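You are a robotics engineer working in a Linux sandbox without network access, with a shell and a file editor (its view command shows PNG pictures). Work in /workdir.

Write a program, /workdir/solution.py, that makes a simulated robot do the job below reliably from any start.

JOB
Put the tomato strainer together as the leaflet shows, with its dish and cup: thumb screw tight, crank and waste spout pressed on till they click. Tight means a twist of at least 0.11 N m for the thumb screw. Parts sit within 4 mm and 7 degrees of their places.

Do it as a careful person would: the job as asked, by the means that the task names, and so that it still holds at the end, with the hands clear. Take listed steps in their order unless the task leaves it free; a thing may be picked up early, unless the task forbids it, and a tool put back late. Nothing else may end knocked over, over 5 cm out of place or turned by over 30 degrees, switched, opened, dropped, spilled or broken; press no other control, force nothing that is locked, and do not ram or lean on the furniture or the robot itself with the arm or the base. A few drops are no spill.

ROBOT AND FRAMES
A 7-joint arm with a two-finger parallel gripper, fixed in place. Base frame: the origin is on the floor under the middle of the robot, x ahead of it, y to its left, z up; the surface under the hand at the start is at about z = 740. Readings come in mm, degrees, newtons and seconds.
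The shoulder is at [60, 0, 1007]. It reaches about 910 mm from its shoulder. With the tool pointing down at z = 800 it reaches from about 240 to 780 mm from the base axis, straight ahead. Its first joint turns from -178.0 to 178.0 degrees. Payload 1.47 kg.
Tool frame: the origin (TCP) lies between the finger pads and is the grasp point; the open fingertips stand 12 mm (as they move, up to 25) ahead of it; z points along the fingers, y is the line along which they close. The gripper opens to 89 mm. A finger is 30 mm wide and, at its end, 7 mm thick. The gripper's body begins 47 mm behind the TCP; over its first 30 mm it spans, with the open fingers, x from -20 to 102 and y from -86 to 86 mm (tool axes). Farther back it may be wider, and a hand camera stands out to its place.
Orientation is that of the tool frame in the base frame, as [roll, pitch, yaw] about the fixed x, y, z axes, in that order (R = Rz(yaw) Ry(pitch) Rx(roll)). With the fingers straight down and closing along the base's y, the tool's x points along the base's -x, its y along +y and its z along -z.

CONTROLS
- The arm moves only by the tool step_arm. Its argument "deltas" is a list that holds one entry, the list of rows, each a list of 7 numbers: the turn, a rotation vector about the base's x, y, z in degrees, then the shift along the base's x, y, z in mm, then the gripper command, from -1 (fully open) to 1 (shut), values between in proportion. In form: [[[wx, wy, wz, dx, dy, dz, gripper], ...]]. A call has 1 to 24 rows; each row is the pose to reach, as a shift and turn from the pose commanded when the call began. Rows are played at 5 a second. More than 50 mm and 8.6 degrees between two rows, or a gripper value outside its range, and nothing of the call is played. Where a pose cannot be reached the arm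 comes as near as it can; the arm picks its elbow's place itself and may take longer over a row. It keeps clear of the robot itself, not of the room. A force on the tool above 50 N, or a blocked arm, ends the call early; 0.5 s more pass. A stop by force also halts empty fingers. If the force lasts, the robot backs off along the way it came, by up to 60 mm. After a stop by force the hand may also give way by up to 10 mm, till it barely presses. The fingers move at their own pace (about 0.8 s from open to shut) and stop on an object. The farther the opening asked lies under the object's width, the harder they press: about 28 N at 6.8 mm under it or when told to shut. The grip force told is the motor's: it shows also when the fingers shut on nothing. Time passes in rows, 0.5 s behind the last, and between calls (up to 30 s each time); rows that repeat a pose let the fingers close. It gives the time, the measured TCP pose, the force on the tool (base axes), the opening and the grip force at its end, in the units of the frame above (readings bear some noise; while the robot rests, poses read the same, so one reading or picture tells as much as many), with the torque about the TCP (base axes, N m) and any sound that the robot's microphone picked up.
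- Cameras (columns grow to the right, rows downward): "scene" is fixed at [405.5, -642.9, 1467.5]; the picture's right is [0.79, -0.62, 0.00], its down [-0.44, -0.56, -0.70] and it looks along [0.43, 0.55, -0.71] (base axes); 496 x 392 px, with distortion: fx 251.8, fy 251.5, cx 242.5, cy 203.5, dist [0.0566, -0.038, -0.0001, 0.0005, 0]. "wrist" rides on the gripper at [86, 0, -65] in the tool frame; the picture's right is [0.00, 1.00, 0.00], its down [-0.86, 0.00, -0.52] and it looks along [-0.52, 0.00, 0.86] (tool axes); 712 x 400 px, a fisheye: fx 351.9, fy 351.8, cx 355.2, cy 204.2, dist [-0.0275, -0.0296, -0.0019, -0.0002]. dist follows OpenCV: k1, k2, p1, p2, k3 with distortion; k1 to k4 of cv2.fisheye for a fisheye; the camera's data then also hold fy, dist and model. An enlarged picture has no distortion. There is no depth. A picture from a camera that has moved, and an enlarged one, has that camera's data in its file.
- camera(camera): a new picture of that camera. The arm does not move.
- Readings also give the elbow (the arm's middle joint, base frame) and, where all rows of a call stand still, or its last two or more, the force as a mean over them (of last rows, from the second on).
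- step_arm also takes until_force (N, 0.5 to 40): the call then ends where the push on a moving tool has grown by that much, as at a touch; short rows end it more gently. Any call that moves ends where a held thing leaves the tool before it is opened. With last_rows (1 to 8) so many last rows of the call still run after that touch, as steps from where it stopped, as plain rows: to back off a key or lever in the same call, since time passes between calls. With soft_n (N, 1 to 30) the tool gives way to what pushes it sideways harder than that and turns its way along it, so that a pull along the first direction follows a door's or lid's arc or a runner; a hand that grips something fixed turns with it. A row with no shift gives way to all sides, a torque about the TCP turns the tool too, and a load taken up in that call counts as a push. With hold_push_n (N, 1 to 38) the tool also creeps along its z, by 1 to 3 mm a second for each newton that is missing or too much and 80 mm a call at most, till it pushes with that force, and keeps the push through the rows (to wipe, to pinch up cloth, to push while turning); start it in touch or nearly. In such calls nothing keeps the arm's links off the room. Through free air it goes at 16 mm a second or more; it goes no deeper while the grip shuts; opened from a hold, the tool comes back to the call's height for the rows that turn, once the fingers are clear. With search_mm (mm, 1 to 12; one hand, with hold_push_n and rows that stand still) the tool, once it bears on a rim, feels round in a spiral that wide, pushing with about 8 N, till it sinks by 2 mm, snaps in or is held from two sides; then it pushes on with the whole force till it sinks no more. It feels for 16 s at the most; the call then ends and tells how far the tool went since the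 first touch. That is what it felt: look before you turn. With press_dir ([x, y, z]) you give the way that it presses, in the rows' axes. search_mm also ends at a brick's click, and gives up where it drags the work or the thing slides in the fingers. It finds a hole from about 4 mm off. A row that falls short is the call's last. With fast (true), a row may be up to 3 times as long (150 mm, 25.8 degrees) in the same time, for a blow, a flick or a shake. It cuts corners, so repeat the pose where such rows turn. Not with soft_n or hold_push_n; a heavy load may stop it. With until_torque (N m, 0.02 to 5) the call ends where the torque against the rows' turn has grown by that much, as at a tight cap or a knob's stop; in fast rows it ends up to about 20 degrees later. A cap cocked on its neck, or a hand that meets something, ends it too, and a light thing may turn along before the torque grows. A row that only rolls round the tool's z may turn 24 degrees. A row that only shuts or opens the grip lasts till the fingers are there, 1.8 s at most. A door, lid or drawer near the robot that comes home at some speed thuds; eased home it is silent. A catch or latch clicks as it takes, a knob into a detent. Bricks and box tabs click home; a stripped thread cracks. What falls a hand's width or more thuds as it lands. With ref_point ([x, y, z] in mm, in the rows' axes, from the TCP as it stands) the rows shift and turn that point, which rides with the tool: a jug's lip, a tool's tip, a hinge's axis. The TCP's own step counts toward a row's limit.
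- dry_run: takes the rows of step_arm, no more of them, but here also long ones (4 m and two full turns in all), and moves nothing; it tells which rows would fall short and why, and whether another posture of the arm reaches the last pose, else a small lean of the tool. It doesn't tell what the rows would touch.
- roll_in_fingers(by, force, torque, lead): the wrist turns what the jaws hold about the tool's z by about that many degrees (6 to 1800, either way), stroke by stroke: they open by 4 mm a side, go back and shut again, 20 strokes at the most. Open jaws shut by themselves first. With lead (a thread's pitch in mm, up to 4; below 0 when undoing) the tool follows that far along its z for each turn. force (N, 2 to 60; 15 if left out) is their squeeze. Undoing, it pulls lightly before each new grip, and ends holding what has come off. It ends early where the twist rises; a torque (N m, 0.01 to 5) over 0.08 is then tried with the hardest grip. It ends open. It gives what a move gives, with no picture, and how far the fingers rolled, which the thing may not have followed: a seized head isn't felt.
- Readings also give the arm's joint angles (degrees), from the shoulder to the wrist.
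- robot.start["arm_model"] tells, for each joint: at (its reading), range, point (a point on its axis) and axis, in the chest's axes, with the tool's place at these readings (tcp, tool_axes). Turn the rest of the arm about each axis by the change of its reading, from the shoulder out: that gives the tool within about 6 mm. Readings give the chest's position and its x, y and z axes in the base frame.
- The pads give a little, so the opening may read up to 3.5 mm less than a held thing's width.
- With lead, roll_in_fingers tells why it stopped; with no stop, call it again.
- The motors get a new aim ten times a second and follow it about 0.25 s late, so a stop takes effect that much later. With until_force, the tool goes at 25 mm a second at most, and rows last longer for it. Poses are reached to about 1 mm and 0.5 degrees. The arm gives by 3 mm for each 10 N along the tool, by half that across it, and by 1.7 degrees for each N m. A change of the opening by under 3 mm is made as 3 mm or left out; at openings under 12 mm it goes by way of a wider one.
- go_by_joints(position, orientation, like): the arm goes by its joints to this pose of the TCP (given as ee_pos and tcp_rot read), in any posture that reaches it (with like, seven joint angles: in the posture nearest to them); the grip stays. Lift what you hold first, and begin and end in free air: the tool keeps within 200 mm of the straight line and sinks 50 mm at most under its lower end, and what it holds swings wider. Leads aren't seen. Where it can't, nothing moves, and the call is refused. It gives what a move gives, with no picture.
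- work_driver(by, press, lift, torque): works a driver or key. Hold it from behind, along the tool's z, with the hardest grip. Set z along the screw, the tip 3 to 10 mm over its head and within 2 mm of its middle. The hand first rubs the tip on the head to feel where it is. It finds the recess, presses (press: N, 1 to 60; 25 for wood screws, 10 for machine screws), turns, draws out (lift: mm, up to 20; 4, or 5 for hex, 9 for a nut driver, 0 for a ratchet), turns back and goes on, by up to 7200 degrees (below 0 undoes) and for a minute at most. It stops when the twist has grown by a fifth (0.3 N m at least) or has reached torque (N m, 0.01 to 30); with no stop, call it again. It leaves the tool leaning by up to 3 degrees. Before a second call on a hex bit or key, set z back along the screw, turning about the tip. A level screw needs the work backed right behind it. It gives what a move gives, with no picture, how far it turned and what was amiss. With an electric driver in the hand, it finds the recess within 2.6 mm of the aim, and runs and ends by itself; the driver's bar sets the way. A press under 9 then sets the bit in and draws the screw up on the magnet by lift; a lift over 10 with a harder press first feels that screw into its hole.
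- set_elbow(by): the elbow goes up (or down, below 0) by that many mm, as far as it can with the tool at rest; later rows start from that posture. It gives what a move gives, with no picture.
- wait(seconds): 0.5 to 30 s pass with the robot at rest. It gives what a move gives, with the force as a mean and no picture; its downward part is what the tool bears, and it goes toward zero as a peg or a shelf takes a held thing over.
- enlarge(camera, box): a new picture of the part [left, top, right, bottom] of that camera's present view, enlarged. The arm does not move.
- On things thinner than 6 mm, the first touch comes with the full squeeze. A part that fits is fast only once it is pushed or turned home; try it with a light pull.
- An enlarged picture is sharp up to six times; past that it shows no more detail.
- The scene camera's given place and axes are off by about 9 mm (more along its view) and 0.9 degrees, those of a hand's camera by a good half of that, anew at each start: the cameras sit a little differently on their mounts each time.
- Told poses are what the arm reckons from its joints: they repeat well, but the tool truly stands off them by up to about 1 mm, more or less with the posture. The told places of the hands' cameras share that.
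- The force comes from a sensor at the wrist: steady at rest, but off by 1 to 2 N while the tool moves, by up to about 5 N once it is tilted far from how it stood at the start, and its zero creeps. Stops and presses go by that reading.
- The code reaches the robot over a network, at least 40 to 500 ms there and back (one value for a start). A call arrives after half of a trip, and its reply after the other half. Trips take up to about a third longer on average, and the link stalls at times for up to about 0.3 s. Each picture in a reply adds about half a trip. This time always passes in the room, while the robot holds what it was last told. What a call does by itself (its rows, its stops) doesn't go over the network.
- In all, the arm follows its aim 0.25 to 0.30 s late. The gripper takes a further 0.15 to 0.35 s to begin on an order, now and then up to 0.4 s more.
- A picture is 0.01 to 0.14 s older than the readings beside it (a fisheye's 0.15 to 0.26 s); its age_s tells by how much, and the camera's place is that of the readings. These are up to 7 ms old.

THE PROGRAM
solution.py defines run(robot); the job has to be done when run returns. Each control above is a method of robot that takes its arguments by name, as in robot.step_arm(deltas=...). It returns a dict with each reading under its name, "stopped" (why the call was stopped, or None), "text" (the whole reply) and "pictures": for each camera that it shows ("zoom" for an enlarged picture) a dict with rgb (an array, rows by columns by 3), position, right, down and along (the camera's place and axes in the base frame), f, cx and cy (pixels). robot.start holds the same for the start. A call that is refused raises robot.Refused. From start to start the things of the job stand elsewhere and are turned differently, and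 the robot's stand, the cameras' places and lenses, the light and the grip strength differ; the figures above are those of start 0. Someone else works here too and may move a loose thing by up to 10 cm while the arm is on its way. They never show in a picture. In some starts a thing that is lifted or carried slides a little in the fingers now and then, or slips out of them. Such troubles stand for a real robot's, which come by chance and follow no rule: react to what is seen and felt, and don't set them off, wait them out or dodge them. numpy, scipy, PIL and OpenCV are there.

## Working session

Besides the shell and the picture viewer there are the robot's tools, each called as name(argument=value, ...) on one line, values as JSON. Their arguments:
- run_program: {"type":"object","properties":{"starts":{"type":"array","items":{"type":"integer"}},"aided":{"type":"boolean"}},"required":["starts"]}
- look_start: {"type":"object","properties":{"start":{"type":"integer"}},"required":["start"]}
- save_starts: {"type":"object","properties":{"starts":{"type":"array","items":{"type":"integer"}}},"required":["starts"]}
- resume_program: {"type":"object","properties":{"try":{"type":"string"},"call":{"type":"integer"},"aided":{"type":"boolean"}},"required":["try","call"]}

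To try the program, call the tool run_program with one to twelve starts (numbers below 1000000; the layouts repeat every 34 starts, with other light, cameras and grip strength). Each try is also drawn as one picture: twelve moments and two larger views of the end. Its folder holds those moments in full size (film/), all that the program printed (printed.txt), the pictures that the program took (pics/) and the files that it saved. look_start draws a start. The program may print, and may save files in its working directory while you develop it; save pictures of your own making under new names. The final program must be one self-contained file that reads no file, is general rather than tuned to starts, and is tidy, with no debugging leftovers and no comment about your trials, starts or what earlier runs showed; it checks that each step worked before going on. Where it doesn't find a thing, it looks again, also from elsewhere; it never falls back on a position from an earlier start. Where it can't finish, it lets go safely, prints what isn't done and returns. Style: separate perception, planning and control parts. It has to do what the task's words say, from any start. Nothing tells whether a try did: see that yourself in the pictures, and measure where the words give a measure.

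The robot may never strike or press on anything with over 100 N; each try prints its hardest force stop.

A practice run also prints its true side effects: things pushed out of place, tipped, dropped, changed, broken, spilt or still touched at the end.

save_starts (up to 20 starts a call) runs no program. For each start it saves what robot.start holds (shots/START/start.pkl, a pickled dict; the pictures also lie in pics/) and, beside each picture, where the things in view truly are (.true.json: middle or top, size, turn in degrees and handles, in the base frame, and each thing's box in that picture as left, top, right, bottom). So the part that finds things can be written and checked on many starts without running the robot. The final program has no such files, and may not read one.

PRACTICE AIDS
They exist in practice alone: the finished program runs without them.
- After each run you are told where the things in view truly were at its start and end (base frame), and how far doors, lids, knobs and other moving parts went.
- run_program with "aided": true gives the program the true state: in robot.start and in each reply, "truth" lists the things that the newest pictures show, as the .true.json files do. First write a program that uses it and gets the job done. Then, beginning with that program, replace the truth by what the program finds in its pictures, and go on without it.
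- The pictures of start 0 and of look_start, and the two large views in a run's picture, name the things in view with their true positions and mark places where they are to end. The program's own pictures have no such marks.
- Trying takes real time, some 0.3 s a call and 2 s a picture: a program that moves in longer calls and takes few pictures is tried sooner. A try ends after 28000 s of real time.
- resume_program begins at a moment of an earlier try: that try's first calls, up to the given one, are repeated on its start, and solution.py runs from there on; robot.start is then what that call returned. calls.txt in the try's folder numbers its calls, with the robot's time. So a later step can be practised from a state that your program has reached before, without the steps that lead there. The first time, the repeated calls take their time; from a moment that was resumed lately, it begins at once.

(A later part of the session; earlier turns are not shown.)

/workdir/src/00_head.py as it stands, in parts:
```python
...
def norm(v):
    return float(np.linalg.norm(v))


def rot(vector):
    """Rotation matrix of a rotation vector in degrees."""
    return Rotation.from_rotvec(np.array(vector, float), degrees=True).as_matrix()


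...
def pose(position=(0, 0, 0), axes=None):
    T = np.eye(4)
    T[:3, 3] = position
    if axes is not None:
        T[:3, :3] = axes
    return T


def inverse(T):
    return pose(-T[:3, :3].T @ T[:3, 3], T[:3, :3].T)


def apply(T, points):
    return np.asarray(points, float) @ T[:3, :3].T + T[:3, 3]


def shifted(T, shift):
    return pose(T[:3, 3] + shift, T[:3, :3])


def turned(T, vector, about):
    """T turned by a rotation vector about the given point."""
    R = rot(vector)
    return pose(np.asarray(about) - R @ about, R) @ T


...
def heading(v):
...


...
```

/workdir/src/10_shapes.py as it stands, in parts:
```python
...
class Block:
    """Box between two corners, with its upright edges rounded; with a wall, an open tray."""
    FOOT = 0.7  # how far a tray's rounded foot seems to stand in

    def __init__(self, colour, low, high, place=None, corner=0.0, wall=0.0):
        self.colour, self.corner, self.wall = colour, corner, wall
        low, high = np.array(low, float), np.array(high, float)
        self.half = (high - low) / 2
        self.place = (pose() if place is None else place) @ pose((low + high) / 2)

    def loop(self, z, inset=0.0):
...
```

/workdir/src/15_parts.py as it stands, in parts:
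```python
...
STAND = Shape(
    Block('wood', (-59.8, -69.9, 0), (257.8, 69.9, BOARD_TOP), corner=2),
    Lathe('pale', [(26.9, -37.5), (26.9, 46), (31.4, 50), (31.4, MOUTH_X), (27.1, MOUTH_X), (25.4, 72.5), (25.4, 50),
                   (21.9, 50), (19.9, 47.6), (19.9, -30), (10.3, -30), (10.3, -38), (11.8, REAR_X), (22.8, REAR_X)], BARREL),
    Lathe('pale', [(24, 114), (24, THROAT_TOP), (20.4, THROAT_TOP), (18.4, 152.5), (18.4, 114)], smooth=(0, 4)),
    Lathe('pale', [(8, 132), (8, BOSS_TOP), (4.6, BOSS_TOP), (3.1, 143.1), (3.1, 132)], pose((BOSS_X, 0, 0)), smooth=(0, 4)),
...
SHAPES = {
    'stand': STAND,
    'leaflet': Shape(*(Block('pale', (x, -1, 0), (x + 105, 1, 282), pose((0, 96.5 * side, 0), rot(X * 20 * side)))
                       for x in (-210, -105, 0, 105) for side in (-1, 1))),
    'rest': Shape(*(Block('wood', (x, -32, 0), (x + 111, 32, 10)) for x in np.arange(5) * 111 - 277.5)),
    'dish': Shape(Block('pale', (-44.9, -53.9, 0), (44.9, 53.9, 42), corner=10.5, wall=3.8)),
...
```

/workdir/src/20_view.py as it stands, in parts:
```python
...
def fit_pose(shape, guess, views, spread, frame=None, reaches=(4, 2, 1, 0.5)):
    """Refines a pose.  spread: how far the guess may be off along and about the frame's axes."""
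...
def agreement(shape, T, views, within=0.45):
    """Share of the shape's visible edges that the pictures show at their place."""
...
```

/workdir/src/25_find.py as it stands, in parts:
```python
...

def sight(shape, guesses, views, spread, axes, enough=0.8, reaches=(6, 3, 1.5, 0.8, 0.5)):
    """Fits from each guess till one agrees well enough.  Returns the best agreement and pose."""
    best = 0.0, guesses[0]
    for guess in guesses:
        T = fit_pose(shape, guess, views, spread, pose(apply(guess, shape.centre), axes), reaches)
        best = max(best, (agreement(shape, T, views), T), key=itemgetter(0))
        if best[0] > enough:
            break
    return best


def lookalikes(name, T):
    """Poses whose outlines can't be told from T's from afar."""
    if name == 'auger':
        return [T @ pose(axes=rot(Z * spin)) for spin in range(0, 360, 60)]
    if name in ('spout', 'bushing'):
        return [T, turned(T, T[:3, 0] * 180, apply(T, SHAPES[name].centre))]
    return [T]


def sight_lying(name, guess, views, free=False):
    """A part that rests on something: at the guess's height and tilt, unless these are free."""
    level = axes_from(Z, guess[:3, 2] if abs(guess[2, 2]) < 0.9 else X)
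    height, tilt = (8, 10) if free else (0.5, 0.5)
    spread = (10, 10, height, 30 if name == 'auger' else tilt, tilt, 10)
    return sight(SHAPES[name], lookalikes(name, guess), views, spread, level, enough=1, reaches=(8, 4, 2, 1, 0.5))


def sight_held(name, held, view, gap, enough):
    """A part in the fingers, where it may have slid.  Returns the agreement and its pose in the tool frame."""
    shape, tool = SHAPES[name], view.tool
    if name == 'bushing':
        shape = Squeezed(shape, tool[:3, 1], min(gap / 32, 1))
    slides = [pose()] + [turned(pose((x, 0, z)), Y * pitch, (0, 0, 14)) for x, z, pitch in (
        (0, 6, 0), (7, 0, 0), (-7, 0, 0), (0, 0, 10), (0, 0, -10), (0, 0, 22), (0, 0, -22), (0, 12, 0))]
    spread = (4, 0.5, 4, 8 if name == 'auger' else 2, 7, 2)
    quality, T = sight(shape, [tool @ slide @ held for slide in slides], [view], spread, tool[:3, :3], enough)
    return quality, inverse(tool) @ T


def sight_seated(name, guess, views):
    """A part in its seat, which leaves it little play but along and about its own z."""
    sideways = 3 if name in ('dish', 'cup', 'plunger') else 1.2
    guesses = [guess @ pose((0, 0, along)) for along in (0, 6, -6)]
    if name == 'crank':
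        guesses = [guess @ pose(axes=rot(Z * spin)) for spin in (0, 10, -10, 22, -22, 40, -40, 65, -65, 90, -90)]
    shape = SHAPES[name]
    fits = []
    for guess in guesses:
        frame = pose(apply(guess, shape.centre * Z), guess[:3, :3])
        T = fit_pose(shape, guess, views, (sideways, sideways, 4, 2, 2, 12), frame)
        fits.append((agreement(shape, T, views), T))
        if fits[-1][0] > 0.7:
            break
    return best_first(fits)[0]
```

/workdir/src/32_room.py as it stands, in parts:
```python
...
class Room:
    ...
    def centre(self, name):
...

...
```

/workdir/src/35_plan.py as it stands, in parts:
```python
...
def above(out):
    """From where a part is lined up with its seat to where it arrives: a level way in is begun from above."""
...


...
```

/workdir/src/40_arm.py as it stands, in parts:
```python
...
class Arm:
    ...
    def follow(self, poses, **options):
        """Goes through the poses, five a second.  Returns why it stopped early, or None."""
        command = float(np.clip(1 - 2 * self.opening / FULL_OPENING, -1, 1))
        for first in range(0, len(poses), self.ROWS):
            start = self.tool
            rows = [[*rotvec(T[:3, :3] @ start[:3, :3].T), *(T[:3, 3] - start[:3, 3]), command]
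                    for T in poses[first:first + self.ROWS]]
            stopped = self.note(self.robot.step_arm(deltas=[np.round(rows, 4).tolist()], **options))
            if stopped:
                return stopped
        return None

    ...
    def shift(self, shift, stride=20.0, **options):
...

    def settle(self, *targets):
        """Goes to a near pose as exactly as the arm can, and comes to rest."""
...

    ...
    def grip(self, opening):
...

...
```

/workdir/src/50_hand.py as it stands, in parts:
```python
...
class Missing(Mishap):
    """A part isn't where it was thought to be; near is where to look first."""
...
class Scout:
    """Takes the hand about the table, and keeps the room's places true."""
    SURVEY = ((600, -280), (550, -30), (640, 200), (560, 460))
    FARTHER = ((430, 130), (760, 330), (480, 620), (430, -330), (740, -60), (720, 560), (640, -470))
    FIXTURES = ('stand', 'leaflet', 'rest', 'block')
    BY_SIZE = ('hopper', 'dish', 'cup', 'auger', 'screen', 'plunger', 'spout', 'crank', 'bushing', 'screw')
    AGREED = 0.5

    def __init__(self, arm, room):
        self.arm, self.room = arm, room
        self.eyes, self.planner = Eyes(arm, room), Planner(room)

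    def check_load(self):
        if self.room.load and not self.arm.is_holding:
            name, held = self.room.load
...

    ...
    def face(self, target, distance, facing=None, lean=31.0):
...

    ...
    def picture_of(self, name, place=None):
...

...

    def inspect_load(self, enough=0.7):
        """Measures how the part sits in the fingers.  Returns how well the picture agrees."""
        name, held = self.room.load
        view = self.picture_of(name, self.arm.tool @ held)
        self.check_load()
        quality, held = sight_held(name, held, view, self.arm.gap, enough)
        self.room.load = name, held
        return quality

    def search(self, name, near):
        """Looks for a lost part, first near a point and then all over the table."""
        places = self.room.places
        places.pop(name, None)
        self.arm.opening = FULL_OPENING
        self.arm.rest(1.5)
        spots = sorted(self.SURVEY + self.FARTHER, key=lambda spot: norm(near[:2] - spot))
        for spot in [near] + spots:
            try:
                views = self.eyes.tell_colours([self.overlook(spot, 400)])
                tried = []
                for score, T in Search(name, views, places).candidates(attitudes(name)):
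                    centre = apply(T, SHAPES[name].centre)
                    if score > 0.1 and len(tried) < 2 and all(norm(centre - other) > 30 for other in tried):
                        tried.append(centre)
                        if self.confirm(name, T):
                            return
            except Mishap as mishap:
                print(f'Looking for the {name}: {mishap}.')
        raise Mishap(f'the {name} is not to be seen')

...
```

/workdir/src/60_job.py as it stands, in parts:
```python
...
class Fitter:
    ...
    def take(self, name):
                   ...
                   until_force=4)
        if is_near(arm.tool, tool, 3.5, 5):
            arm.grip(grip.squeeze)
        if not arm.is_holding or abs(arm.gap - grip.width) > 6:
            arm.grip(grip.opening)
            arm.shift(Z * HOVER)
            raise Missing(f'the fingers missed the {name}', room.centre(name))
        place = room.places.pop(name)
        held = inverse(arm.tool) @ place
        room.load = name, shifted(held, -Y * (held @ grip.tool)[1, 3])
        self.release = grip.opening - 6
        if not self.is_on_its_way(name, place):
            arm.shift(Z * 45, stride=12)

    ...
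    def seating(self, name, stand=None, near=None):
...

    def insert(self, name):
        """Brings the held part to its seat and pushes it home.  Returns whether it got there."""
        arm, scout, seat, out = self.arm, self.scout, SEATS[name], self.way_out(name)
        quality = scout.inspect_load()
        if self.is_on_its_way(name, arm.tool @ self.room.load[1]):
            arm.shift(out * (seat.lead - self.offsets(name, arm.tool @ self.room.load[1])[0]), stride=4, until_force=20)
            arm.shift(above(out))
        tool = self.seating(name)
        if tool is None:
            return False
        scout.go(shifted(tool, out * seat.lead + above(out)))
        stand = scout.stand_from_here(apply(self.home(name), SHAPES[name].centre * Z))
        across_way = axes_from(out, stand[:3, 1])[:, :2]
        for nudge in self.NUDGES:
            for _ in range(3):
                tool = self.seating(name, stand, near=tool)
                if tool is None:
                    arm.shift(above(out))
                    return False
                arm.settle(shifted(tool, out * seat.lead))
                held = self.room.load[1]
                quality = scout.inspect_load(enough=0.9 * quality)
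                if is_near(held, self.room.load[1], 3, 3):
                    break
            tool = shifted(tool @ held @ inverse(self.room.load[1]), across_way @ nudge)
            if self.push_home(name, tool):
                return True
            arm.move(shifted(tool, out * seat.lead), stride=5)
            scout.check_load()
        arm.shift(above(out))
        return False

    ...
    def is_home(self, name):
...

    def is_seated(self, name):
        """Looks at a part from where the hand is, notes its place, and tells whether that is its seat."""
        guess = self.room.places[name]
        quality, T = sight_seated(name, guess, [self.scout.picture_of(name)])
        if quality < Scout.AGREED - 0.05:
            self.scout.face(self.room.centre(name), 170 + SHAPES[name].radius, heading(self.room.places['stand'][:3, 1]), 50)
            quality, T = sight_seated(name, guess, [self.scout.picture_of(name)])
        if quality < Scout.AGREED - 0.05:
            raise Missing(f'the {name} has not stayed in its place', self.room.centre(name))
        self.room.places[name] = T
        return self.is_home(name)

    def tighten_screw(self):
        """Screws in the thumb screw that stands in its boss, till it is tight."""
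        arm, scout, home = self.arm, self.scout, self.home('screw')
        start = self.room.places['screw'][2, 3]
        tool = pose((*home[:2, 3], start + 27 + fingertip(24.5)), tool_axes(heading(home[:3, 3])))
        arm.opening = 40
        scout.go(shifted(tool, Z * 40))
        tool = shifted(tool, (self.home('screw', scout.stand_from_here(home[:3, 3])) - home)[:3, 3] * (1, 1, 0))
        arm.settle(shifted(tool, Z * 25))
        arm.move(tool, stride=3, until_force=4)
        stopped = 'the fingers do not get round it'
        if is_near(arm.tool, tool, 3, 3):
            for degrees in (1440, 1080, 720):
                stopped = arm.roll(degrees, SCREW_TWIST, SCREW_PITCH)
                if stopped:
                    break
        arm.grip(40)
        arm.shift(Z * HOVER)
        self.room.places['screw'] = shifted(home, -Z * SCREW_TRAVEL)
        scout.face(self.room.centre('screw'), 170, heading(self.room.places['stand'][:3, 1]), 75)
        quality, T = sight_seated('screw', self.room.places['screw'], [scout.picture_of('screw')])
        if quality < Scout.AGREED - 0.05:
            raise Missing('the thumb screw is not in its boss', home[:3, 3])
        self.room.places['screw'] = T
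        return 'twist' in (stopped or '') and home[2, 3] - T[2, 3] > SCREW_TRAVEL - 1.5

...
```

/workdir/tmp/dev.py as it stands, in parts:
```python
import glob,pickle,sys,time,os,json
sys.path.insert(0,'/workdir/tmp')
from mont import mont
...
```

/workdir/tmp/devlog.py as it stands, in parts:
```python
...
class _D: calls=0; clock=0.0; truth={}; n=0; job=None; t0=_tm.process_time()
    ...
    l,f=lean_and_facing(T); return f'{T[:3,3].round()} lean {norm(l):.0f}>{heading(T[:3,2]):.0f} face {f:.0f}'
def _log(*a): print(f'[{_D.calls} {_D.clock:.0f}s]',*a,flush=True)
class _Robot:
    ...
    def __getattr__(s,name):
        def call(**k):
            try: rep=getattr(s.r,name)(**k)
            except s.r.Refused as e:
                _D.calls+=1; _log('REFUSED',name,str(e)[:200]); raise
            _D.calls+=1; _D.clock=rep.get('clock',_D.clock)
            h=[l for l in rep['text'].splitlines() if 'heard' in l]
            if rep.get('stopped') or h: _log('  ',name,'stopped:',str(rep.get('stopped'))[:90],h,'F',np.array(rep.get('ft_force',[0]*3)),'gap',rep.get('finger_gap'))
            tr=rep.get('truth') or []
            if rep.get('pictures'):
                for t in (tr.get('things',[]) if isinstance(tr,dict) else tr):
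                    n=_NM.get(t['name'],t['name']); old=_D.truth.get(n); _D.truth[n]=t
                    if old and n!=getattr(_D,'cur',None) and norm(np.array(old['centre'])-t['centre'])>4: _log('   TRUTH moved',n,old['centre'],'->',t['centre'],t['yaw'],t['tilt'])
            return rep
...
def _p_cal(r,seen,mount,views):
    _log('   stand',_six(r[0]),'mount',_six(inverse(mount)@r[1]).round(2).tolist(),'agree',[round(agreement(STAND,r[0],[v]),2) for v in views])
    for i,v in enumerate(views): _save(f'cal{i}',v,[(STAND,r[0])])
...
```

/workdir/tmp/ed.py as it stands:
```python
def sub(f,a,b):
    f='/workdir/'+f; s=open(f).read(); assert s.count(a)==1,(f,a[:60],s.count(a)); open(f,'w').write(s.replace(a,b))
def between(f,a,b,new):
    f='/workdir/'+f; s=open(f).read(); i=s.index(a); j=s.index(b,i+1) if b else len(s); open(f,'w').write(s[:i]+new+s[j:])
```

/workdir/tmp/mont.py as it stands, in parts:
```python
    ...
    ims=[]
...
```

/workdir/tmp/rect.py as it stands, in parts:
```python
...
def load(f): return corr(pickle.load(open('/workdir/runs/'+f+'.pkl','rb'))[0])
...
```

```bash
cd /workdir && python3 - <<'E'
import sys; sys.path.insert(0,'/workdir/tmp')
from ed import *
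sub('src/10_shapes.py',"FOOT = 0.7 ","FOOT = 1.7 ")
between('src/25_find.py','def sight(','def lookalikes','''def sight(shape, guesses, views, spread, axes, enough):
    """Fits from each guess, narrowly and then widely, till one agrees well enough.  Returns the best agreement and pose."""
    best = 0.0, guesses[0]
    for guess, reaches in product(guesses, ((1.5, 1, 0.7, 0.5), (7, 3.5, 1.7, 0.8, 0.5))):
        T = fit_pose(shape, guess, views, spread, pose(apply(guess, shape.centre), axes), reaches)
        best = max(best, (agreement(shape, T, views), T), key=itemgetter(0))
        if best[0] > enough:
            break
    return best


''')
sub('src/25_find.py',"height, tilt = (8, 10) if free else (0.5, 0.5)","height, tilt = (8, 10) if free else (0.8, 0.5)")
sub('src/25_find.py',"spread, level, enough=1, reaches=(8, 4, 2, 1, 0.5))","spread, level, enough=1)")
between('src/25_find.py',"    slides = [pose()]","    spread = (4, 0.5","""    slides = [turned(pose((x, 0, z)), Y * pitch, (0, 0, 14))
              for pitch in (0, 10, -10, 22, -22, 38, -38, 55, -55)
              for x, z in ((0, 0), (0, 6), (7, 0), (-7, 0), (0, 13))[:1 if pitch else 5]]
""")
between('src/25_find.py','def sight_seated',None,'''def sight_seated(name, guess, views):
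    """A part in its seat, which leaves it little play but along and about its own z."""
    sideways = 3 if name in ('dish', 'cup', 'plunger') else 1.2
    guesses = [guess @ pose((0, 0, along)) for along in (0, 4, -4, 9, -9)]
    if name == 'crank':
        guesses = [guess @ pose(axes=rot(Z * spin)) for spin in (0, 8, -8, 18, -18, 35, -35, 60, -60, 90, -90)]
    spread = (12, 12, 3, 2, 2, 12) if name == 'crank' else (sideways, sideways, 4, 2, 2, 12)
    return sight(SHAPES[name], guesses, views, spread, guess[:3, :3], enough=0.85)


''')
sub('src/40_arm.py','''        for first in range(0, len(poses), self.ROWS):
            start = self.tool
''','''        before = self.force
        for first in range(0, len(poses), self.ROWS):
            if norm(self.force - before) > options.get('until_force', np.inf):
                return 'the push has grown'
            start = self.tool
''')
sub('src/60_job.py','''        held = inverse(arm.tool) @ place
        room.load = name, shifted(held, -Y * (held @ grip.tool)[1, 3])
''','''        room.load = name, shifted(inverse(arm.tool) @ place, -Y * (inverse(arm.tool) @ tool)[1, 3])
''')
between('src/50_hand.py','    def inspect_load','    def search','''    def inspect_load(self, enough=0.8):
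        """Measures how the part sits in the fingers.  Returns how well the picture agrees, or 0 if it doesn't."""
        name, held = self.room.load
        view = self.picture_of(name, self.arm.tool @ held)
        self.check_load()
        quality, held = sight_held(name, held, view, self.arm.gap, enough)
        if quality < self.AGREED:
            return 0.0
        self.room.load = name, held
        return quality

''')
sub('src/50_hand.py',"AGREED = 0.5","AGREED = 0.47")
sub('src/60_job.py','''        tool = self.seating(name)
        if tool is None:
''','''        tool = self.seating(name)
        if tool is None or not quality:
''')
sub('src/60_job.py','''                tool = self.seating(name, stand, near=tool)
                if tool is None:
                    arm.shift(above(out))
                    return False
                arm.settle(shifted(tool, out * seat.lead))
                held = self.room.load[1]
                quality = scout.inspect_load(enough=0.9 * quality)
                if is_near''','''                tool = self.seating(name, stand, near=tool)
                if tool is not None:
                    arm.settle(shifted(tool, out * seat.lead))
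                    held = self.room.load[1]
                    quality = scout.inspect_load(enough=0.9 * quality)
                if tool is None or not quality:
                    arm.shift(above(out))
                    return False
                if is_near''')
between('src/60_job.py','    def is_seated','    def tighten_screw','''    def is_seated(self, name):
        """Looks at a part, if in doubt also from the side; notes its place, and tells whether that is its seat."""
        scout, guess, views = self.scout, self.room.places[name], []
        for lean in (None, 55):
            if lean:
                scout.face(self.room.centre(name), 170 + SHAPES[name].radius, heading(self.room.places['stand'][:3, 1]), lean)
            views.append(scout.picture_of(name, guess))
            quality, T = sight_seated(name, guess, views)
            if quality > Scout.AGREED:
                self.room.places[name] = T
                if self.is_home(name):
                    return True
        if quality < Scout.AGREED:
            raise Missing(f'the {name} has not stayed in its place', self.room.centre(name))
        return False

''')
sub('tmp/devlog.py',"def _log(*a): print(f'[{_D.calls} {_D.clock:.0f}s]',*a,flush=True)","""_LOG=open('log.txt','w'); _print=print
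def _log(*a): _print(f'[{_D.calls} {_D.clock:.0f}s]',*a,file=_LOG,flush=True)
def print(*a):
    _log('PRINT',*a)
    if 'is in its place' not in a[0]: _print(a[0][:60] if 'Traceback' not in a[0] else a[0][-400:])""")
sub('tmp/devlog.py',"_log('  ',name,'stopped:',str(rep.get('stopped'))[:90]","_log('  ',name,str(rep.get('stopped')).replace('the force on the tool changed by as much as was asked; the commanded pose','force')[:(25 if 'as was asked;' in str(rep.get('stopped')) else 150)]")
sub('tmp/devlog.py',"[round(agreement(STAND,r[0],[v]),2) for v in views]","[round(float(agreement(STAND,r[0],[v])),2) for v in views]")
E
./build.sh tmp/devlog.py
```

```text
(no output)
```

run_program(starts=[1,2,7], aided=true)

```text
start 1: the program ran to its end; ended at 910 s after 435 calls; force stops 0; side effects: none; picture: runs/021_start1/film.png
truly, at the start (base frame, mm): pulp dish middle [576.0, -297.0, 761.0], turned 93.0 degrees; skins cup middle [706.0, -237.0, 766.0], turned 78.0 degrees; strainer auger middle [468.0, 41.0, 787.0], turned -91.0 degrees; strainer screen middle [464.0, -172.0, 786.0], turned -91.0 degrees; shaft bushing middle [470.0, 199.0, 786.0], turned -91.0 degrees; strainer hopper middle [847.0, 288.0, 784.0], turned -150.0 degrees; strainer plunger middle [650.0, 327.0, 804.0], turned -28.0 degrees; thumb screw middle [530.0, 590.0, 752.0], turned 23.0 degrees; strainer crank middle [487.0, 284.0, 751.0], turned -175.0 degrees; waste spout middle [462.0, -297.0, 786.0], turned -117.0 degrees; drying rest middle [466.0, -55.0, 763.0], turned -91.0 degrees
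truly, at the end (base frame, mm): pulp dish middle [670.0, 46.0, 775.0], turned 89.0 degrees; skins cup middle [670.0, -42.0, 780.0], turned 17.0 degrees; strainer screen middle [670.0, 64.0, 844.0], turned 163.0 degrees; shaft bushing middle [670.0, 212.0, 844.0], turned 3.0 degrees; strainer hopper middle [847.0, 288.0, 784.0], turned -150.0 degrees; strainer plunger middle [493.0, -480.0, 804.0], turned -102.0 degrees; thumb screw middle [670.0, 107.0, 888.0], turned -160.0 degrees; strainer crank middle [677.0, 260.0, 810.0], turned 180.0 degrees; waste spout middle [463.0, -297.0, 786.0], turned -58.0 degrees; drying rest middle [467.0, -55.0, 763.0], turned -91.0 degrees
Trying again: the crank is not yet where it should be.
Trying again: the crank is not where it was.
Trying again: there is no way to grip the crank.
Trying again: the crank is not where it was.
Trying again: there is no way to grip the crank.
Trying again: there is no way to grip the crank.
Trying again: the crank is not to be seen.
Not done: crank, spout, hopper, plunger.

start 2: the program ran to its end; ended at 782 s after 327 calls; force stops 0; side effects: strainer funnel is still touched; picture: runs/021_start2/film.png
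truly, at the start (base frame, mm): pulp dish middle [599.0, -318.0, 761.0], turned 87.0 degrees; skins cup middle [457.0, -328.0, 766.0], turned -38.0 degrees; strainer auger middle [475.0, 138.0, 787.0], turned -92.0 degrees; strainer screen middle [466.0, -75.0, 786.0], turned -92.0 degrees; shaft bushing middle [481.0, 296.0, 786.0], turned -92.0 degrees; strainer hopper middle [739.0, 200.0, 784.0], turned 38.0 degrees; strainer plunger middle [754.0, 434.0, 804.0], turned -58.0 degrees; thumb screw middle [687.0, 327.0, 752.0], turned -67.0 degrees; strainer crank middle [555.0, 432.0, 751.0], turned 179.0 degrees; waste spout middle [461.0, -200.0, 786.0], turned -119.0 degrees; drying rest middle [471.0, 42.0, 763.0], turned -92.0 degrees
truly, at the end (base frame, mm): pulp dish middle [619.0, 97.0, 775.0], turned 90.0 degrees; skins cup middle [621.0, 8.0, 780.0], turned 33.0 degrees; strainer screen middle [620.0, 113.0, 844.0], turned 160.0 degrees; shaft bushing middle [620.0, 262.0, 844.0], turned 6.0 degrees; strainer hopper middle [739.0, 200.0, 784.0], turned 38.0 degrees; strainer plunger middle [754.0, 434.0, 804.0], turned -58.0 degrees; thumb screw middle [620.0, 157.0, 888.0], turned -108.0 degrees; strainer crank middle [621.0, 309.0, 810.0], turned 178.0 degrees; waste spout middle [621.0, 26.0, 885.0], turned 124.0 degrees; drying rest middle [471.0, 42.0, 763.0], turned -92.0 degrees; tomato strainer leaflet middle [910.0, -143.0, 873.0], turned -96.0 degrees
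Trying again: the screen slipped out of the fingers.
91, in work
    if not self.persist(self.fitter.fit, name):

start 7: the program ran to its end; ended at 604 s after 228 calls; force stops 0; side effects: strainer hopper is still touched; picture: runs/021_start7/film.png
truly, at the start (base frame, mm): pulp dish middle [647.0, -261.0, 761.0], turned -136.0 degrees; skins cup middle [527.0, -444.0, 766.0], turned 66.0 degrees; strainer auger middle [480.0, -1.0, 787.0], turned -89.0 degrees; strainer screen middle [483.0, -214.0, 786.0], turned -89.0 degrees; shaft bushing middle [478.0, 157.0, 786.0], turned -90.0 degrees; strainer hopper middle [764.0, 126.0, 784.0], turned 18.0 degrees; strainer plunger middle [666.0, 270.0, 804.0], turned -69.0 degrees; thumb screw middle [646.0, 412.0, 752.0], turned -148.0 degrees; strainer crank middle [489.0, 292.0, 751.0], turned 161.0 degrees; waste spout middle [484.0, -339.0, 786.0], turned -116.0 degrees; peg block middle [500.0, 422.0, 752.0], turned -90.0 degrees; drying rest middle [481.0, -97.0, 763.0], turned -89.0 degrees
truly, at the end (base frame, mm): pulp dish middle [669.0, -4.0, 775.0], turned -91.0 degrees; skins cup middle [670.0, -92.0, 780.0], turned 53.0 degrees; strainer screen middle [670.0, 14.0, 844.0], turned 137.0 degrees; shaft bushing middle [479.0, 157.0, 786.0], turned -178.0 degrees; strainer hopper middle [764.0, 124.0, 828.0], turned 17.0 degrees; strainer plunger middle [509.0, -480.0, 804.0], turned -142.0 degrees; thumb screw middle [670.0, 57.0, 888.0], turned -162.0 degrees; strainer crank middle [489.0, 292.0, 751.0], turned 161.0 degrees; waste spout middle [484.0, -339.0, 786.0], turned -161.0 degrees; drying rest middle [481.0, -97.0, 763.0], turned -89.0 degrees; tomato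 strainer leaflet middle [977.0, -238.0, 873.0], turned -94.0 degrees; peg block middle [500.0, 422.0, 752.0], turned -90.0 degrees
Trying again: the screw is not yet where it should be.
Trying again: no pose of the hand is in reach and clear.
Trying again: no pose of the hand is in reach and clear.
Trying again: no pose of the hand is in reach and clear.
Trying again: no pose of the hand is in reach and clear.
Trying again: no pose of the hand is in reach and clear.
Trying again: no pose of the hand is in reach and clear.
Trying again: no pose of the hand is in reach and clear.
Stopped: no pose of the hand is in reach and clear.
Not done: bushing, crank, spout, hopper, plunger.
```

```bash
cd /workdir && cat > tmp/lg.sh <<'E'
#!/bin/bash
# lg.sh run_dir from_call to_call
awk -v a=${2:-0} -v b=${3:-99999} '{c=substr($1,2)+0; if ($1!~/^\[/) c=last; last=c; if (c>=a && c<=b) print}' /workdir/runs/$1/log.txt | sed -E 's/ \(true [^)]*\)//; s/ +/ /g; s/\[ /[/g; s/\.([] ])/\1/g; s/stopped in row/row/' | cut -c1-${W:-150}
E
chmod +x tmp/lg.sh; tmp/lg.sh 021_start2 70 | grep -v "stand from\|is in its"; tail -12 runs/021_start2/log.txt | cut -c1-150
```

```text
[73 130s] held cup q=0.95 gap 54.4 change [0.1 0 -0 0 0 0 ] err [0.7 0.4 0.7]
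[74 135s] step_arm row 22: force [] F [0.3 0.3 0.7] gap 54.4
[74 135s] push cup True short by -0.0 [620 8 805] lean 0>29 face 60 F [0.3 0.3 0.7] gap 54.4 j [2 29 -2 106 1 45 -60]
[78 141s] seated cup q=0.87 offsets [-0.5 0.8 0.5] in stand [212.6 0.2 13.5] err [-0.5 -0.1 0.1]
[78 141s] STEP fit auger cpu 19
[78 141s] grasp auger cost 27 #0 [471 83 798] lean 0>-137 face -92
[82 149s] lying auger q=0.75 moved [2.7 -1.1 2 ] 4deg err [0.5 0.4 0.6]
[82 149s] grasp auger cost 30 #0 [473 82 800] lean 0>88 face -92
[86 159s] took auger gap 30.4 23.2
[88 160s] held auger q=0.77 gap 30.4 change [0.1 0.3 -0 2.5 0.3 -0 ] err [0.6 0.2 0.5]
[96 172s] held auger q=0.77 gap 30.8 change [-0.2 0.3 -0.4 1.2 1.1 0 ] err [1.4 0.1 0.7]
[99 184s] push auger True short by 0.0 [621 122 858] lean 2>123 face -90 F [-1.2 -7.5 -0.8] gap 30.4 j [14 27 -3 100 4 54 100]
[103 190s] seated auger q=0.75 offsets [0.3 1.3 0.1] in stand [-71.7 0.2 103.4] err [0.4 -0.3 0.6]
[103 190s] STEP fit screen cpu 23
[103 190s] grasp screen cost 18 #0 [465 -80 800] lean 0>-137 face -92
[107 197s] lying screen q=0.85 moved [1.2 -1.4 0.6] 0deg err [0.7 0.3 0.7]
[107 197s] grasp screen cost 20 #0 [466 -82 801] lean 0>-92 face -92
[111 206s] step_arm row 4: the held thing left the tool; the commanded pose is now the measured one [] F [0 0.1 0.4] gap 0.0
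[111 206s] took screen gap 0.0 17.1
[113 207s] PRINT Trying again: the screen slipped out of the fingers.
[113 207s] search screen [466.6 -74.5 831.5]
[124 228s] lying screen q=0.30 moved [0.5 1.9 0.1] 1deg err [1.4 20.7 0.2]
[124 228s] lying screen q=0.44 moved [0.9 -0.3 2.5] 1deg err [0.2 0.8 -4.9]
[124 228s] lying screen q=0.43 moved [0.6 -0.2 1.8] 2deg err [0.2 0.8 -4.9]
[124 228s] confirm screen [472 -21 764.9] False
[130 240s] lying screen q=0.36 moved [0.7 0.9 1 ] 1deg err [1.7 19.9 1 ]
[130 240s] lying screen q=0.35 moved [-0.3 0.5 -0.8] 3deg err [-3.3 -9.4 -21.9]
[130 240s] lying screen q=0.35 moved [-0.3 0.7 -0.9] 3deg err [-3.3 -9.4 -22 ]
[130 240s] confirm screen [469 -42.8 740 ] False
[139 259s] lying screen q=0.44 moved [-0 -1.3 -1.8] 4deg err [0.3 -0.2 -7.2]
[139 259s] lying screen q=0.44 moved [0.1 -0.3 1.4] 4deg err [0.1 0.8 -5 ]
[139 259s] lying screen q=0.45 moved [0.8 -0.4 -0.3] 2deg err [0.9 0.8 -5.1]
[139 259s] confirm screen [466.2 -23.2 764.9] False
[145 271s] lying screen q=0.31 moved [-0.3 0.4 0.7] 1deg err [0.1 20 -0.4]
[145 271s] lying screen q=0.30 moved [0.7 1.3 1.2] 0deg err [2.5 19.9 -8.1]
[145 271s] lying screen q=0.38 moved [1.3 0.7 -0.1] 3deg err [0.8 -8.8 -20.7]
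[145 271s] confirm screen [463.9 -45.1 740 ] False
[154 289s] lying screen q=0.38 moved [1.2 -0.1 0.7] 3deg err [-0.4 -2.9 -13 ]
[154 289s] lying screen q=0.32 moved [1.4 0.6 1.3] 1deg err [1.6 28.2 5.8]
[154 289s] lying screen q=0.30 moved [0.3 -0.3 -0.4] 0deg err [0.8 29.1 6.4]
[154 289s] confirm screen [472 -47.7 769 ] False
[160 305s] lying screen q=0.45 moved [1.3 -0.6 2.6] 2deg err [0.5 0.1 -3.7]
[160 305s] lying screen q=0.50 moved [1.6 0.4 5.5] 4deg err [0.6 0.7 -1.1]
[160 305s] lying screen q=0.58 moved [2.4 -0.6 5.3] 4deg err [0.3 1.2 1.3]
[160 305s] confirm screen [465.2 -28.8 786 ] True
[160 305s] grasp screen cost 23 #0 [466 -84 801] lean 3>-92 face -92
[164 316s] lying screen q=0.85 moved [0.3 -1.5 2.2] 2deg err [0.5 -0.4 1.4]
[164 316s] grasp screen cost 24 #0 [466 -86 801] lean 1>-93 face -93
[168 326s] took screen gap 38.3 22.3
[170 327s] held screen q=0.84 gap 38.3 change [0 -0.3 0.5 0 -0.6 -0 ] err [0.6 0.1 0.9]
[178 337s] held screen q=0.84 gap 38.3 change [-0.1 0 -0 -0 0 0 ] err [0.3 -0.3 0.6]
[181 350s] push screen True short by 0.5 [620 109 859] lean 1>-90 face -90 F [-0.5 -10 0.8] gap 38.3 j [15 26 -5 101 1 54 101]
[185 356s] seated screen q=0.76 offsets [1.1 1.7 2.2] in stand [51.2 0.3 105.2] err [0.6 0.3 1 ]
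[185 356s] STEP fit screw cpu 48
[185 356s] grasp screw cost 43 #6 [683 339 766] lean 0>69 face 114
[191 370s] lying screw q=0.88 moved [-1.5 -0.3 1.9] 1deg err [-0.5 0.8 2.1]
[191 370s] grasp screw cost 44 #6 [682 339 769] lean 1>113 face 113
[195 380s] took screw gap 24.8 24.0
[197 382s] held screw q=0.82 gap 24.8 change [0.4 -0.1 -0.4 -0 -0.3 0.9] err [-0.3 1.1 1.8]
[205 396s] held screw q=0.80 gap 24.5 change [-0.6 0.1 -0.2 0 0.9 0.1] err [0.6 -1.8 1.9]
[206 401s] step_arm row 19: force [] F [-0.3 -0.6 0.8] gap 24.5
[206 401s] push screw False short by 9.6 [613 145 907] lean 90>60 face 61 F [-0.3 -0.6 0.8] gap 24.5 j [-26 27 20 126 106 72 -156]
[210 406s] held screw q=0.79 gap 24.5 change [0 0 -0 0 -0 -0.1] err [0.6 -1.6 2.3]
[211 411s] step_arm row 19: force [] F [-0.6 0.6 0.2] gap 24.5
[211 411s] push screw False short by 9.3 [613 145 907] lean 90>60 face 61 F [-0.6 0.6 0.2] gap 24.5 j [-26 27 20 126 106 73 -156]
[215 416s] held screw q=0.78 gap 24.5 change [-0 0 -0 0 -0 -0.1] err [0.3 -2.5 1.8]
[216 421s] step_arm row 18: force [] F [-0.6 1.1 1.1] gap 24.5
[216 421s] push screw False short by 11.1 [615 145 907] lean 90>60 face 60 F [-0.6 1.1 1.1] gap 24.5 j [-25 27 20 126 107 72 -156]
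[220 426s] held screw q=0.79 gap 24.5 change [-0 -0 0 0 -0 0.1] err [0.1 -2.3 2.5]
[221 431s] step_arm row 17: force [] F [-0.6 1.5 0.8] gap 24.5
[221 431s] push screw False short by 11.3 [612 145 907] lean 90>60 face 61 F [-0.6 1.5 0.8] gap 24.5 j [-25 26 19 126 107 73 -156]
[225 436s] held screw q=0.79 gap 24.5 change [0 0 -0 0 -0 0] err [0.1 -1.8 2.5]
[226 441s] step_arm row 18: force [] F [-0.5 1.1 0.9] gap 24.5
[226 441s] push screw False short by 11.3 [613 146 907] lean 90>60 face 61 F [-0.5 1.1 0.9] gap 24.5 j [-25 27 19 126 106 72 -156]
[230 446s] held screw q=0.80 gap 24.5 change [0 -0 -0 0 -0 0.1] err [0.4 -2.2 1.8]
[232 453s] step_arm row 3: force n [] F [0.3 -1.4 0.7] gap 24.5
[232 453s] push screw True short by 1.0 [613 144 907] lean 90>60 face 61 F [0.3 -1.4 0.7] gap 24.5 j [-25 28 18 125 106 73 -157]
[236 458s] seated screw q=0.88 offsets [2.2 2.6 0.3] in stand [65.6 0.5 137 ] err [0.8 -2.3 3 ]
[239 464s] seated screw q=0.55 offsets [-3.4 1.4 1 ] in stand [63.1 1.3 131.5] err [1.7 0.5 -2.6]
[245 541s] roll ['fingers rolled: 1090.0'] [621 157.8 920.1]
[246 604s] roll ['fingers rolled: 900.0'] [620.4 157.5 916.5]
[247 629s] roll_in_fingers the twist at the wrist rose to the torque asked for [] F [-0.1 -0.3 0.6] gap 37.3
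[247 629s] roll ['fingers rolled: 132.0'] [620.9 158 914.8]
[254 645s] seated screw q=0.87 offsets [-7.2 2 0.2] in stand [64.9 -0.4 127.6] err [-0.2 -1.7 -0.4]
[254 645s] tighten True
[254 645s] STEP fit bushing cpu 54
[254 645s] grasp bushing cost 19 #0 [482 316 806] lean 0>43 face 88
[257 650s] REFUSED go_by_joints it found no way there; nothing moved
[260 657s] lying bushing q=0.89 moved [-0.3 -1.7 0.7] 0deg err [-0.2 1 0.7]
[260 657s] grasp bushing cost 20 #0 [482 314 806] lean 0>88 face 88
[264 666s] took bushing gap 30.1 4.2
[266 667s] held bushing q=0.89 gap 30.1 change [0 -0.1 0.2 -0.2 -0.1 -0.1] err [0.1 1.1 0.5]
[272 675s] held bushing q=0.91 gap 30.1 change [0 -0 0 -0.1 -0.1 -0.1] err [0.2 0.1 0.9]
[274 684s] push bushing True short by -0.5 [620 279 865] lean 0>100 face 90 F [2.6 4.8 -1 ] gap 32.0 j [26 35 -0 85 1 59 -65]
[278 690s] seated bushing q=0.90 offsets [1.1 1 3.5] in stand [-32.1 -0.2 104.5] err [0.2 1 1.1]
[278 690s] STEP fit crank cpu 56
[278 690s] grasp crank cost 16 #10 [556 421 767] lean 0>89 face -1
[284 700s] lying crank q=0.88 moved [0.3 -2.6 0.8] 0deg err [0.3 0.4 0.9]
[284 700s] grasp crank cost 17 #10 [556 418 768] lean 0>-13 face -1
[288 709s] took crank gap 6.8 23.1
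[290 710s] held crank q=0.90 gap 6.8 change [0.2 0.2 0.1 -0.2 0 -0.2] err [0.2 -0.1 0.3]
[296 718s] held crank q=0.90 gap 6.8 change [-0.1 0.1 0.2 0.7 -0.2 0.5] err [0 0 0.5]
[297 724s] step_arm None ['heard: snap'] F [-0.5 2.4 -1 ] gap 6.8
[298 725s] push crank True short by -1.3 [655 295 862] lean 0>-62 face 0 F [2.1 6.6 -3 ] gap 6.8 j [28 44 -3 70 2 65 25]
[303 735s] seated crank q=0.88 offsets [0.5 1.7 0.4] in stand [-53.5 0.4 103.4] err [0.3 0.8 0.7]
[303 735s] hang crank 5.4
[311 754s] STEP fit spout cpu 57
[311 754s] grasp spout cost 18 #0 [461 -200 802] lean 0>-137 face -92
[317 764s] lying spout q=0.99 moved [1.2 -1.7 0.9] 0deg err [0.9 0.2 0.8]
[317 764s] grasp spout cost 18 #0 [462 -202 803] lean 0>88 face -92
[321 773s] took spout gap 35.6 22.9
[323 774s] held spout q=0.97 gap 35.6 change [0.7 -0.2 -0.5 0 0.2 -0 ] err [0.5 -0.3 1.1]
[327 782s] PRINT 91, in work
 if not self.persist(self.fitter.fit, name):
 ~~~~~~~~~~~~^^^^^^^^^^^^^^^^^^^^^^^
 File "solution.py", line 1974, in g
 r=f(s,*a,**k)
 File "solution.py", line 1874, in persist
 if action(name):
 ~~~~~~^^^^^^
 File "solution.py", line 1839, in fit
 if not there and not self.place(name):
 ~~~~~~~~~~^^^^^^
 File "solution.py", line 1827, in place
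 if not self.insert(name):
 ~~~~~~~~~~~^^^^^^
 File "solution.py", line 1720, in insert
 stand = scout.stand_from_here(apply(self.home(name), SHAPES[name].centre * Z))
 File "solution.py", line 1974, in g
 r=f(s,*a,**k)
 File "solution.py", line 1547, in stand_from_here
 view = self.eyes.close('stand', points)
 File "solution.py", line 1414, in close
 side = np.ptp(pixels, axis=0).max() + 2 * margin * lens.scale_at(points.mean(0))
 ~~~~~~^^^^^^^^^^^^^^^^
 return _methods._ptp(a, axis=axis, out=out, **kwargs)
 ~~~~~~~~~~~~~^^^^^^^^^^^^^^^^^^^^^^^^^^^^^^^^^
 umr_maximum(a, axis, None, out, keepdims),
 ~~~~~~~~~~~^^^^^^^^^^^^^^^^^^^^^^^^^^^^^^
ValueError: zero-size array to reduction operation maximum which has no identity

[327 782s] END cpu 58
  File "solution.py", line 1414, in close
    side = np.ptp(pixels, axis=0).max() + 2 * margin * lens.scale_at(points.mean(0))
           ~~~~~~^^^^^^^^^^^^^^^^
    return _methods._ptp(a, axis=axis, out=out, **kwargs)
           ~~~~~~~~~~~~~^^^^^^^^^^^^^^^^^^^^^^^^^^^^^^^^^
    umr_maximum(a, axis, None, out, keepdims),
    ~~~~~~~~~~~^^^^^^^^^^^^^^^^^^^^^^^^^^^^^^
ValueError: zero-size array to reduction operation maximum which has no identity

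[327 782s] END cpu 58
```

```bash
cd /workdir && R=runs/021_start2; python3 tmp/mont.py 3 480 $R/o0191_*.jpg $R/o0197_*.jpg $R/o0205_*.jpg $R/o0236_*.jpg $R/o0254_*.jpg $R/o0124_*.jpg; tmp/lg.sh 021_start1 | grep "screw\|crank\|plunger\|PRINT Try" | head -48; tmp/lg.sh 021_start7 | grep "screw\|hopper\|plunger" | head -40
```

```text
[27 44s] spotted leaflet:? rest:18 block:1 hopper:1 dish:1 cup:1 auger:1 screen:1 plunger:1 spout:1 crank:3 bushing:2 screw:3
[127 217s] STEP fit screw cpu 24
[127 217s] grasp screw cost 34 #4 [520 588 770] lean 15>17 face 197
[133 231s] lying screw q=0.89 moved [-3 -0.4 1.5] 5deg err [-0.5 -0.1 1.6]
[133 231s] grasp screw cost 35 #4 [518 585 771] lean 15>23 face 203
[137 240s] took screw gap 24.7 27.4
[139 241s] held screw q=0.68 gap 24.7 change [0.7 0.1 0.2 0.1 -0 0.3] err [-1.2 -1.2 1.1]
[148 257s] held screw q=0.75 gap 24.7 change [-0.2 0 0 0 -0.1 0 ] err [-1.2 0 1.7]
[149 262s] push screw False short by 8.4 [653 102 906] lean 75>15 face 15 F [-0.3 0 -0.5] gap 24.7 j [-69 55 77 130 -175 36 121]
[153 267s] held screw q=0.73 gap 24.7 change [-0 -0 0 -0 -0 -0] err [-0.4 -0.8 1.1]
[155 274s] push screw True short by 0.9 [653 102 906] lean 75>15 face 15 F [0.1 -0.2 -0.7] gap 24.7 j [-70 60 77 130 -176 38 117]
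[159 279s] seated screw q=0.87 offsets [1.9 0.8 0.4] in stand [63.3 -0.6 136.7] err [-0.5 -0.5 2.1]
[174 462s] seated screw q=0.89 offsets [-6 0.5 0.3] in stand [63.2 -0.4 128.8] err [-0.3 -0.3 0.1]
[174 462s] PRINT The screw is in its place.
[174 462s] STEP clear_away plunger cpu 29
[174 462s] grasp plunger cost 14 #2 [649 327 876] lean 20>28 face 28
[180 473s] lying plunger q=0.93 moved [-0.6 -0.8 0.5] 2deg err [-0.2 -0.1 0.7]
[180 473s] grasp plunger cost 14 #2 [649 326 876] lean 20>30 face 29
[184 481s] took plunger gap 31.2 27.4
[186 482s] held plunger q=0.92 gap 31.2 change [0.3 0 -0.3 0 -0.1 0 ] err [-0.1 -0 0.5]
[186 482s] laying plunger [492 -479 876] lean 20>-45 face -45
[195 502s] lying plunger q=0.96 moved [0 0.1 0.3] 0deg err [-0.3 -0.6 1.5]
[217 539s] STEP fit crank cpu 35
[217 539s] grasp crank cost 22 #10 [490 272 767] lean 0>96 face 6
[223 548s] lying crank q=0.84 moved [-0.7 -2.1 0.2] 1deg err [0.1 0 0.3]
[223 548s] grasp crank cost 22 #10 [489 270 767] lean 0>12 face 5
[227 556s] took crank gap 6.8 27.0
[229 557s] held crank q=0.90 gap 6.8 change [-0.2 -0.1 0.4 0 -0.4 -0 ] err [-0.3 0.1 -0.5]
[237 569s] held crank q=0.89 gap 6.8 change [0 0.2 0.1 0.5 -0 0.3] err [0.2 0.7 -0.1]
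[239 576s] push crank True short by -1.3 [663 244 883] lean 75>-0 face -0 F [2.4 6.7 -3.1] gap 6.8 j [40 46 -4 116 42 -59 -11]
[244 585s] seated crank q=0.57 offsets [-5.5 2.4 1.7] in stand [-47.5 -0.5 108.1] err [1 -4.6 -68.7]
[247 589s] seated crank q=0.47 offsets [0.9 3 3 ] in stand [-53.9 0.3 103.7] err [42.5 -1.4 -34.8]
[247 589s] PRINT Trying again: the crank is not yet where it should be.
[247 589s] grasp crank cost 44 #10 [706 245 859] lean 2>-107 face -2
[251 598s] lying crank q=0.43 moved [1 -0.3 1.3] 2deg err [28.1 -0.3 33 ]
[251 598s] lying crank q=0.28 moved [3.3 -0.3 -0 ] 0deg err [11.3 -0.5 32.2]
[251 598s] PRINT Trying again: the crank is not where it was.
[251 598s] search crank [705.5 258.6 842.2]
[264 621s] lying crank q=0.71 moved [-5.3 -1.5 14.3] 6deg err [12.2 -7.8 -66.7]
[264 621s] lying crank q=0.20 moved [-2.4 -0.5 -4.7] 6deg err [-11.3 -50.5 -60.2]
[264 621s] lying crank q=0.44 moved [-9.5 8.6 3.9] 13deg err [40.5 -2.7 -43.2]
[264 621s] confirm crank [623 218 751] True
[264 621s] grasp crank cost inf
[264 621s] PRINT Trying again: there is no way to grip the crank.
[264 621s] search crank [689.2 252.2 743.3]
[276 643s] lying crank q=0.31 moved [9.3 3.4 13.5] 9deg err [6.3 -30.1 -55.1]
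[276 643s] lying crank q=0.18 moved [-0.2 -0.6 0.7] 2deg err [-10.4 -50.2 -62 ]
[276 643s] lying crank q=0.35 moved [-7.6 -8.3 0.2] 11deg err [44.7 -19.3 -64.8]
[27 48s] spotted leaflet:? rest:18 block:2 hopper:1 dish:1 cup:1 auger:1 screen:1 plunger:1 spout:1 crank:1 bushing:2 screw:2
[125 242s] STEP fit screw cpu 24
[125 242s] grasp screw cost 165 #8 [657 419 770] lean 20>30 face 30
[131 254s] lying screw q=0.81 moved [-0.8 -1.5 1.2] 3deg err [0.2 0.5 1.3]
[131 254s] grasp screw cost 168 #8 [655 419 771] lean 20>33 face 33
[135 264s] took screw gap 24.9 27.8
[137 266s] held screw q=0.78 gap 24.9 change [0.7 -0 -0.4 -0.3 -0 0.7] err [1.2 0.2 1.6]
[137 266s] laying screw [609 365 769] lean 20>30 face 31
[142 282s] PRINT Trying again: the screw is not yet where it should be.
[142 282s] grasp screw cost 27 #6 [611 366 768] lean 0>30 face 30
[146 288s] lying screw q=0.87 moved [0 1.4 0.9] 1deg err [2.2 -0.1 1.9]
[146 288s] grasp screw cost 29 #6 [610 368 769] lean 0>31 face 31
[150 298s] took screw gap 24.4 28.1
[152 299s] held screw q=0.69 gap 24.4 change [-0.1 0.1 1.2 -0 -0.5 1.6] err [1.4 0.3 1.2]
[160 318s] held screw q=0.83 gap 24.4 change [-0.3 0 0 0 0.4 -0.8] err [-0.7 -0.8 1.2]
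[162 325s] push screw True short by 1.0 [662 43 906] lean 90>60 face 61 F [-5.4 -3.2 -2.2] gap 24.4 j [-59 48 48 111 78 57 -148]
[166 331s] seated screw q=0.83 offsets [2.7 1.3 0.6] in stand [64.1 -0.7 137.5] err [-0.5 -1.7 2.5]
[183 522s] seated screw q=0.89 offsets [-5.2 1 0.3] in stand [62.8 -0.8 129.6] err [-0.9 -0.3 0.7]
[183 522s] PRINT The screw is in its place.
[183 522s] STEP clear_away plunger cpu 37
[183 522s] grasp plunger cost 14 #2 [666 269 876] lean 20>27 face 27
[189 533s] lying plunger q=0.94 moved [-1.2 -0.1 0.4] 1deg err [0.2 -0.5 0.7]
[189 533s] grasp plunger cost 17 #2 [665 269 876] lean 20>28 face 28
[193 543s] took plunger gap 31.6 28.2
[195 544s] held plunger q=0.88 gap 31.6 change [0.5 0 -0.1 0.2 0 0.1] err [0.3 -0.1 1.1]
[195 544s] laying plunger [509 -479 876] lean 20>-46 face -45
[204 567s] lying plunger q=0.97 moved [-0.4 -0.2 0.4] 0deg err [0.4 -0.7 1.4]
[204 567s] STEP clear_away hopper cpu 41
[204 567s] grasp hopper cost 12 #0 [737 78 834] lean 0>0 face -30
[210 577s] lying hopper q=0.86 moved [-1.3 -0.6 -0.1] 2deg err [-0.1 -0.4 -0.1]
[210 577s] grasp hopper cost 20 #0 [734 78 834] lean 0>-36 face -32
[214 587s] took hopper gap 6.1 27.8
[216 588s] held hopper q=0.83 gap 6.1 change [1.8 0.3 0.4 0.2 -0.2 0 ] err [-0.1 0.5 -0.7]
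[216 588s] laying hopper None
[218 591s] held hopper q=0.83 gap 6.1 change [0 0 -0.1 -0.1 0 0 ] err [0.9 0.4 -0.7]
[218 591s] laying hopper None
[220 593s] held hopper q=0.83 gap 6.1 change [0 0 -0.1 -0.1 -0 0 ] err [0.8 0.3 -0.7]
[220 593s] laying hopper None
[222 596s] held hopper q=0.82 gap 6.1 change [0 0 -0.1 -0.1 0 0 ] err [0.8 0.3 0.3]
[222 596s] laying hopper None
```

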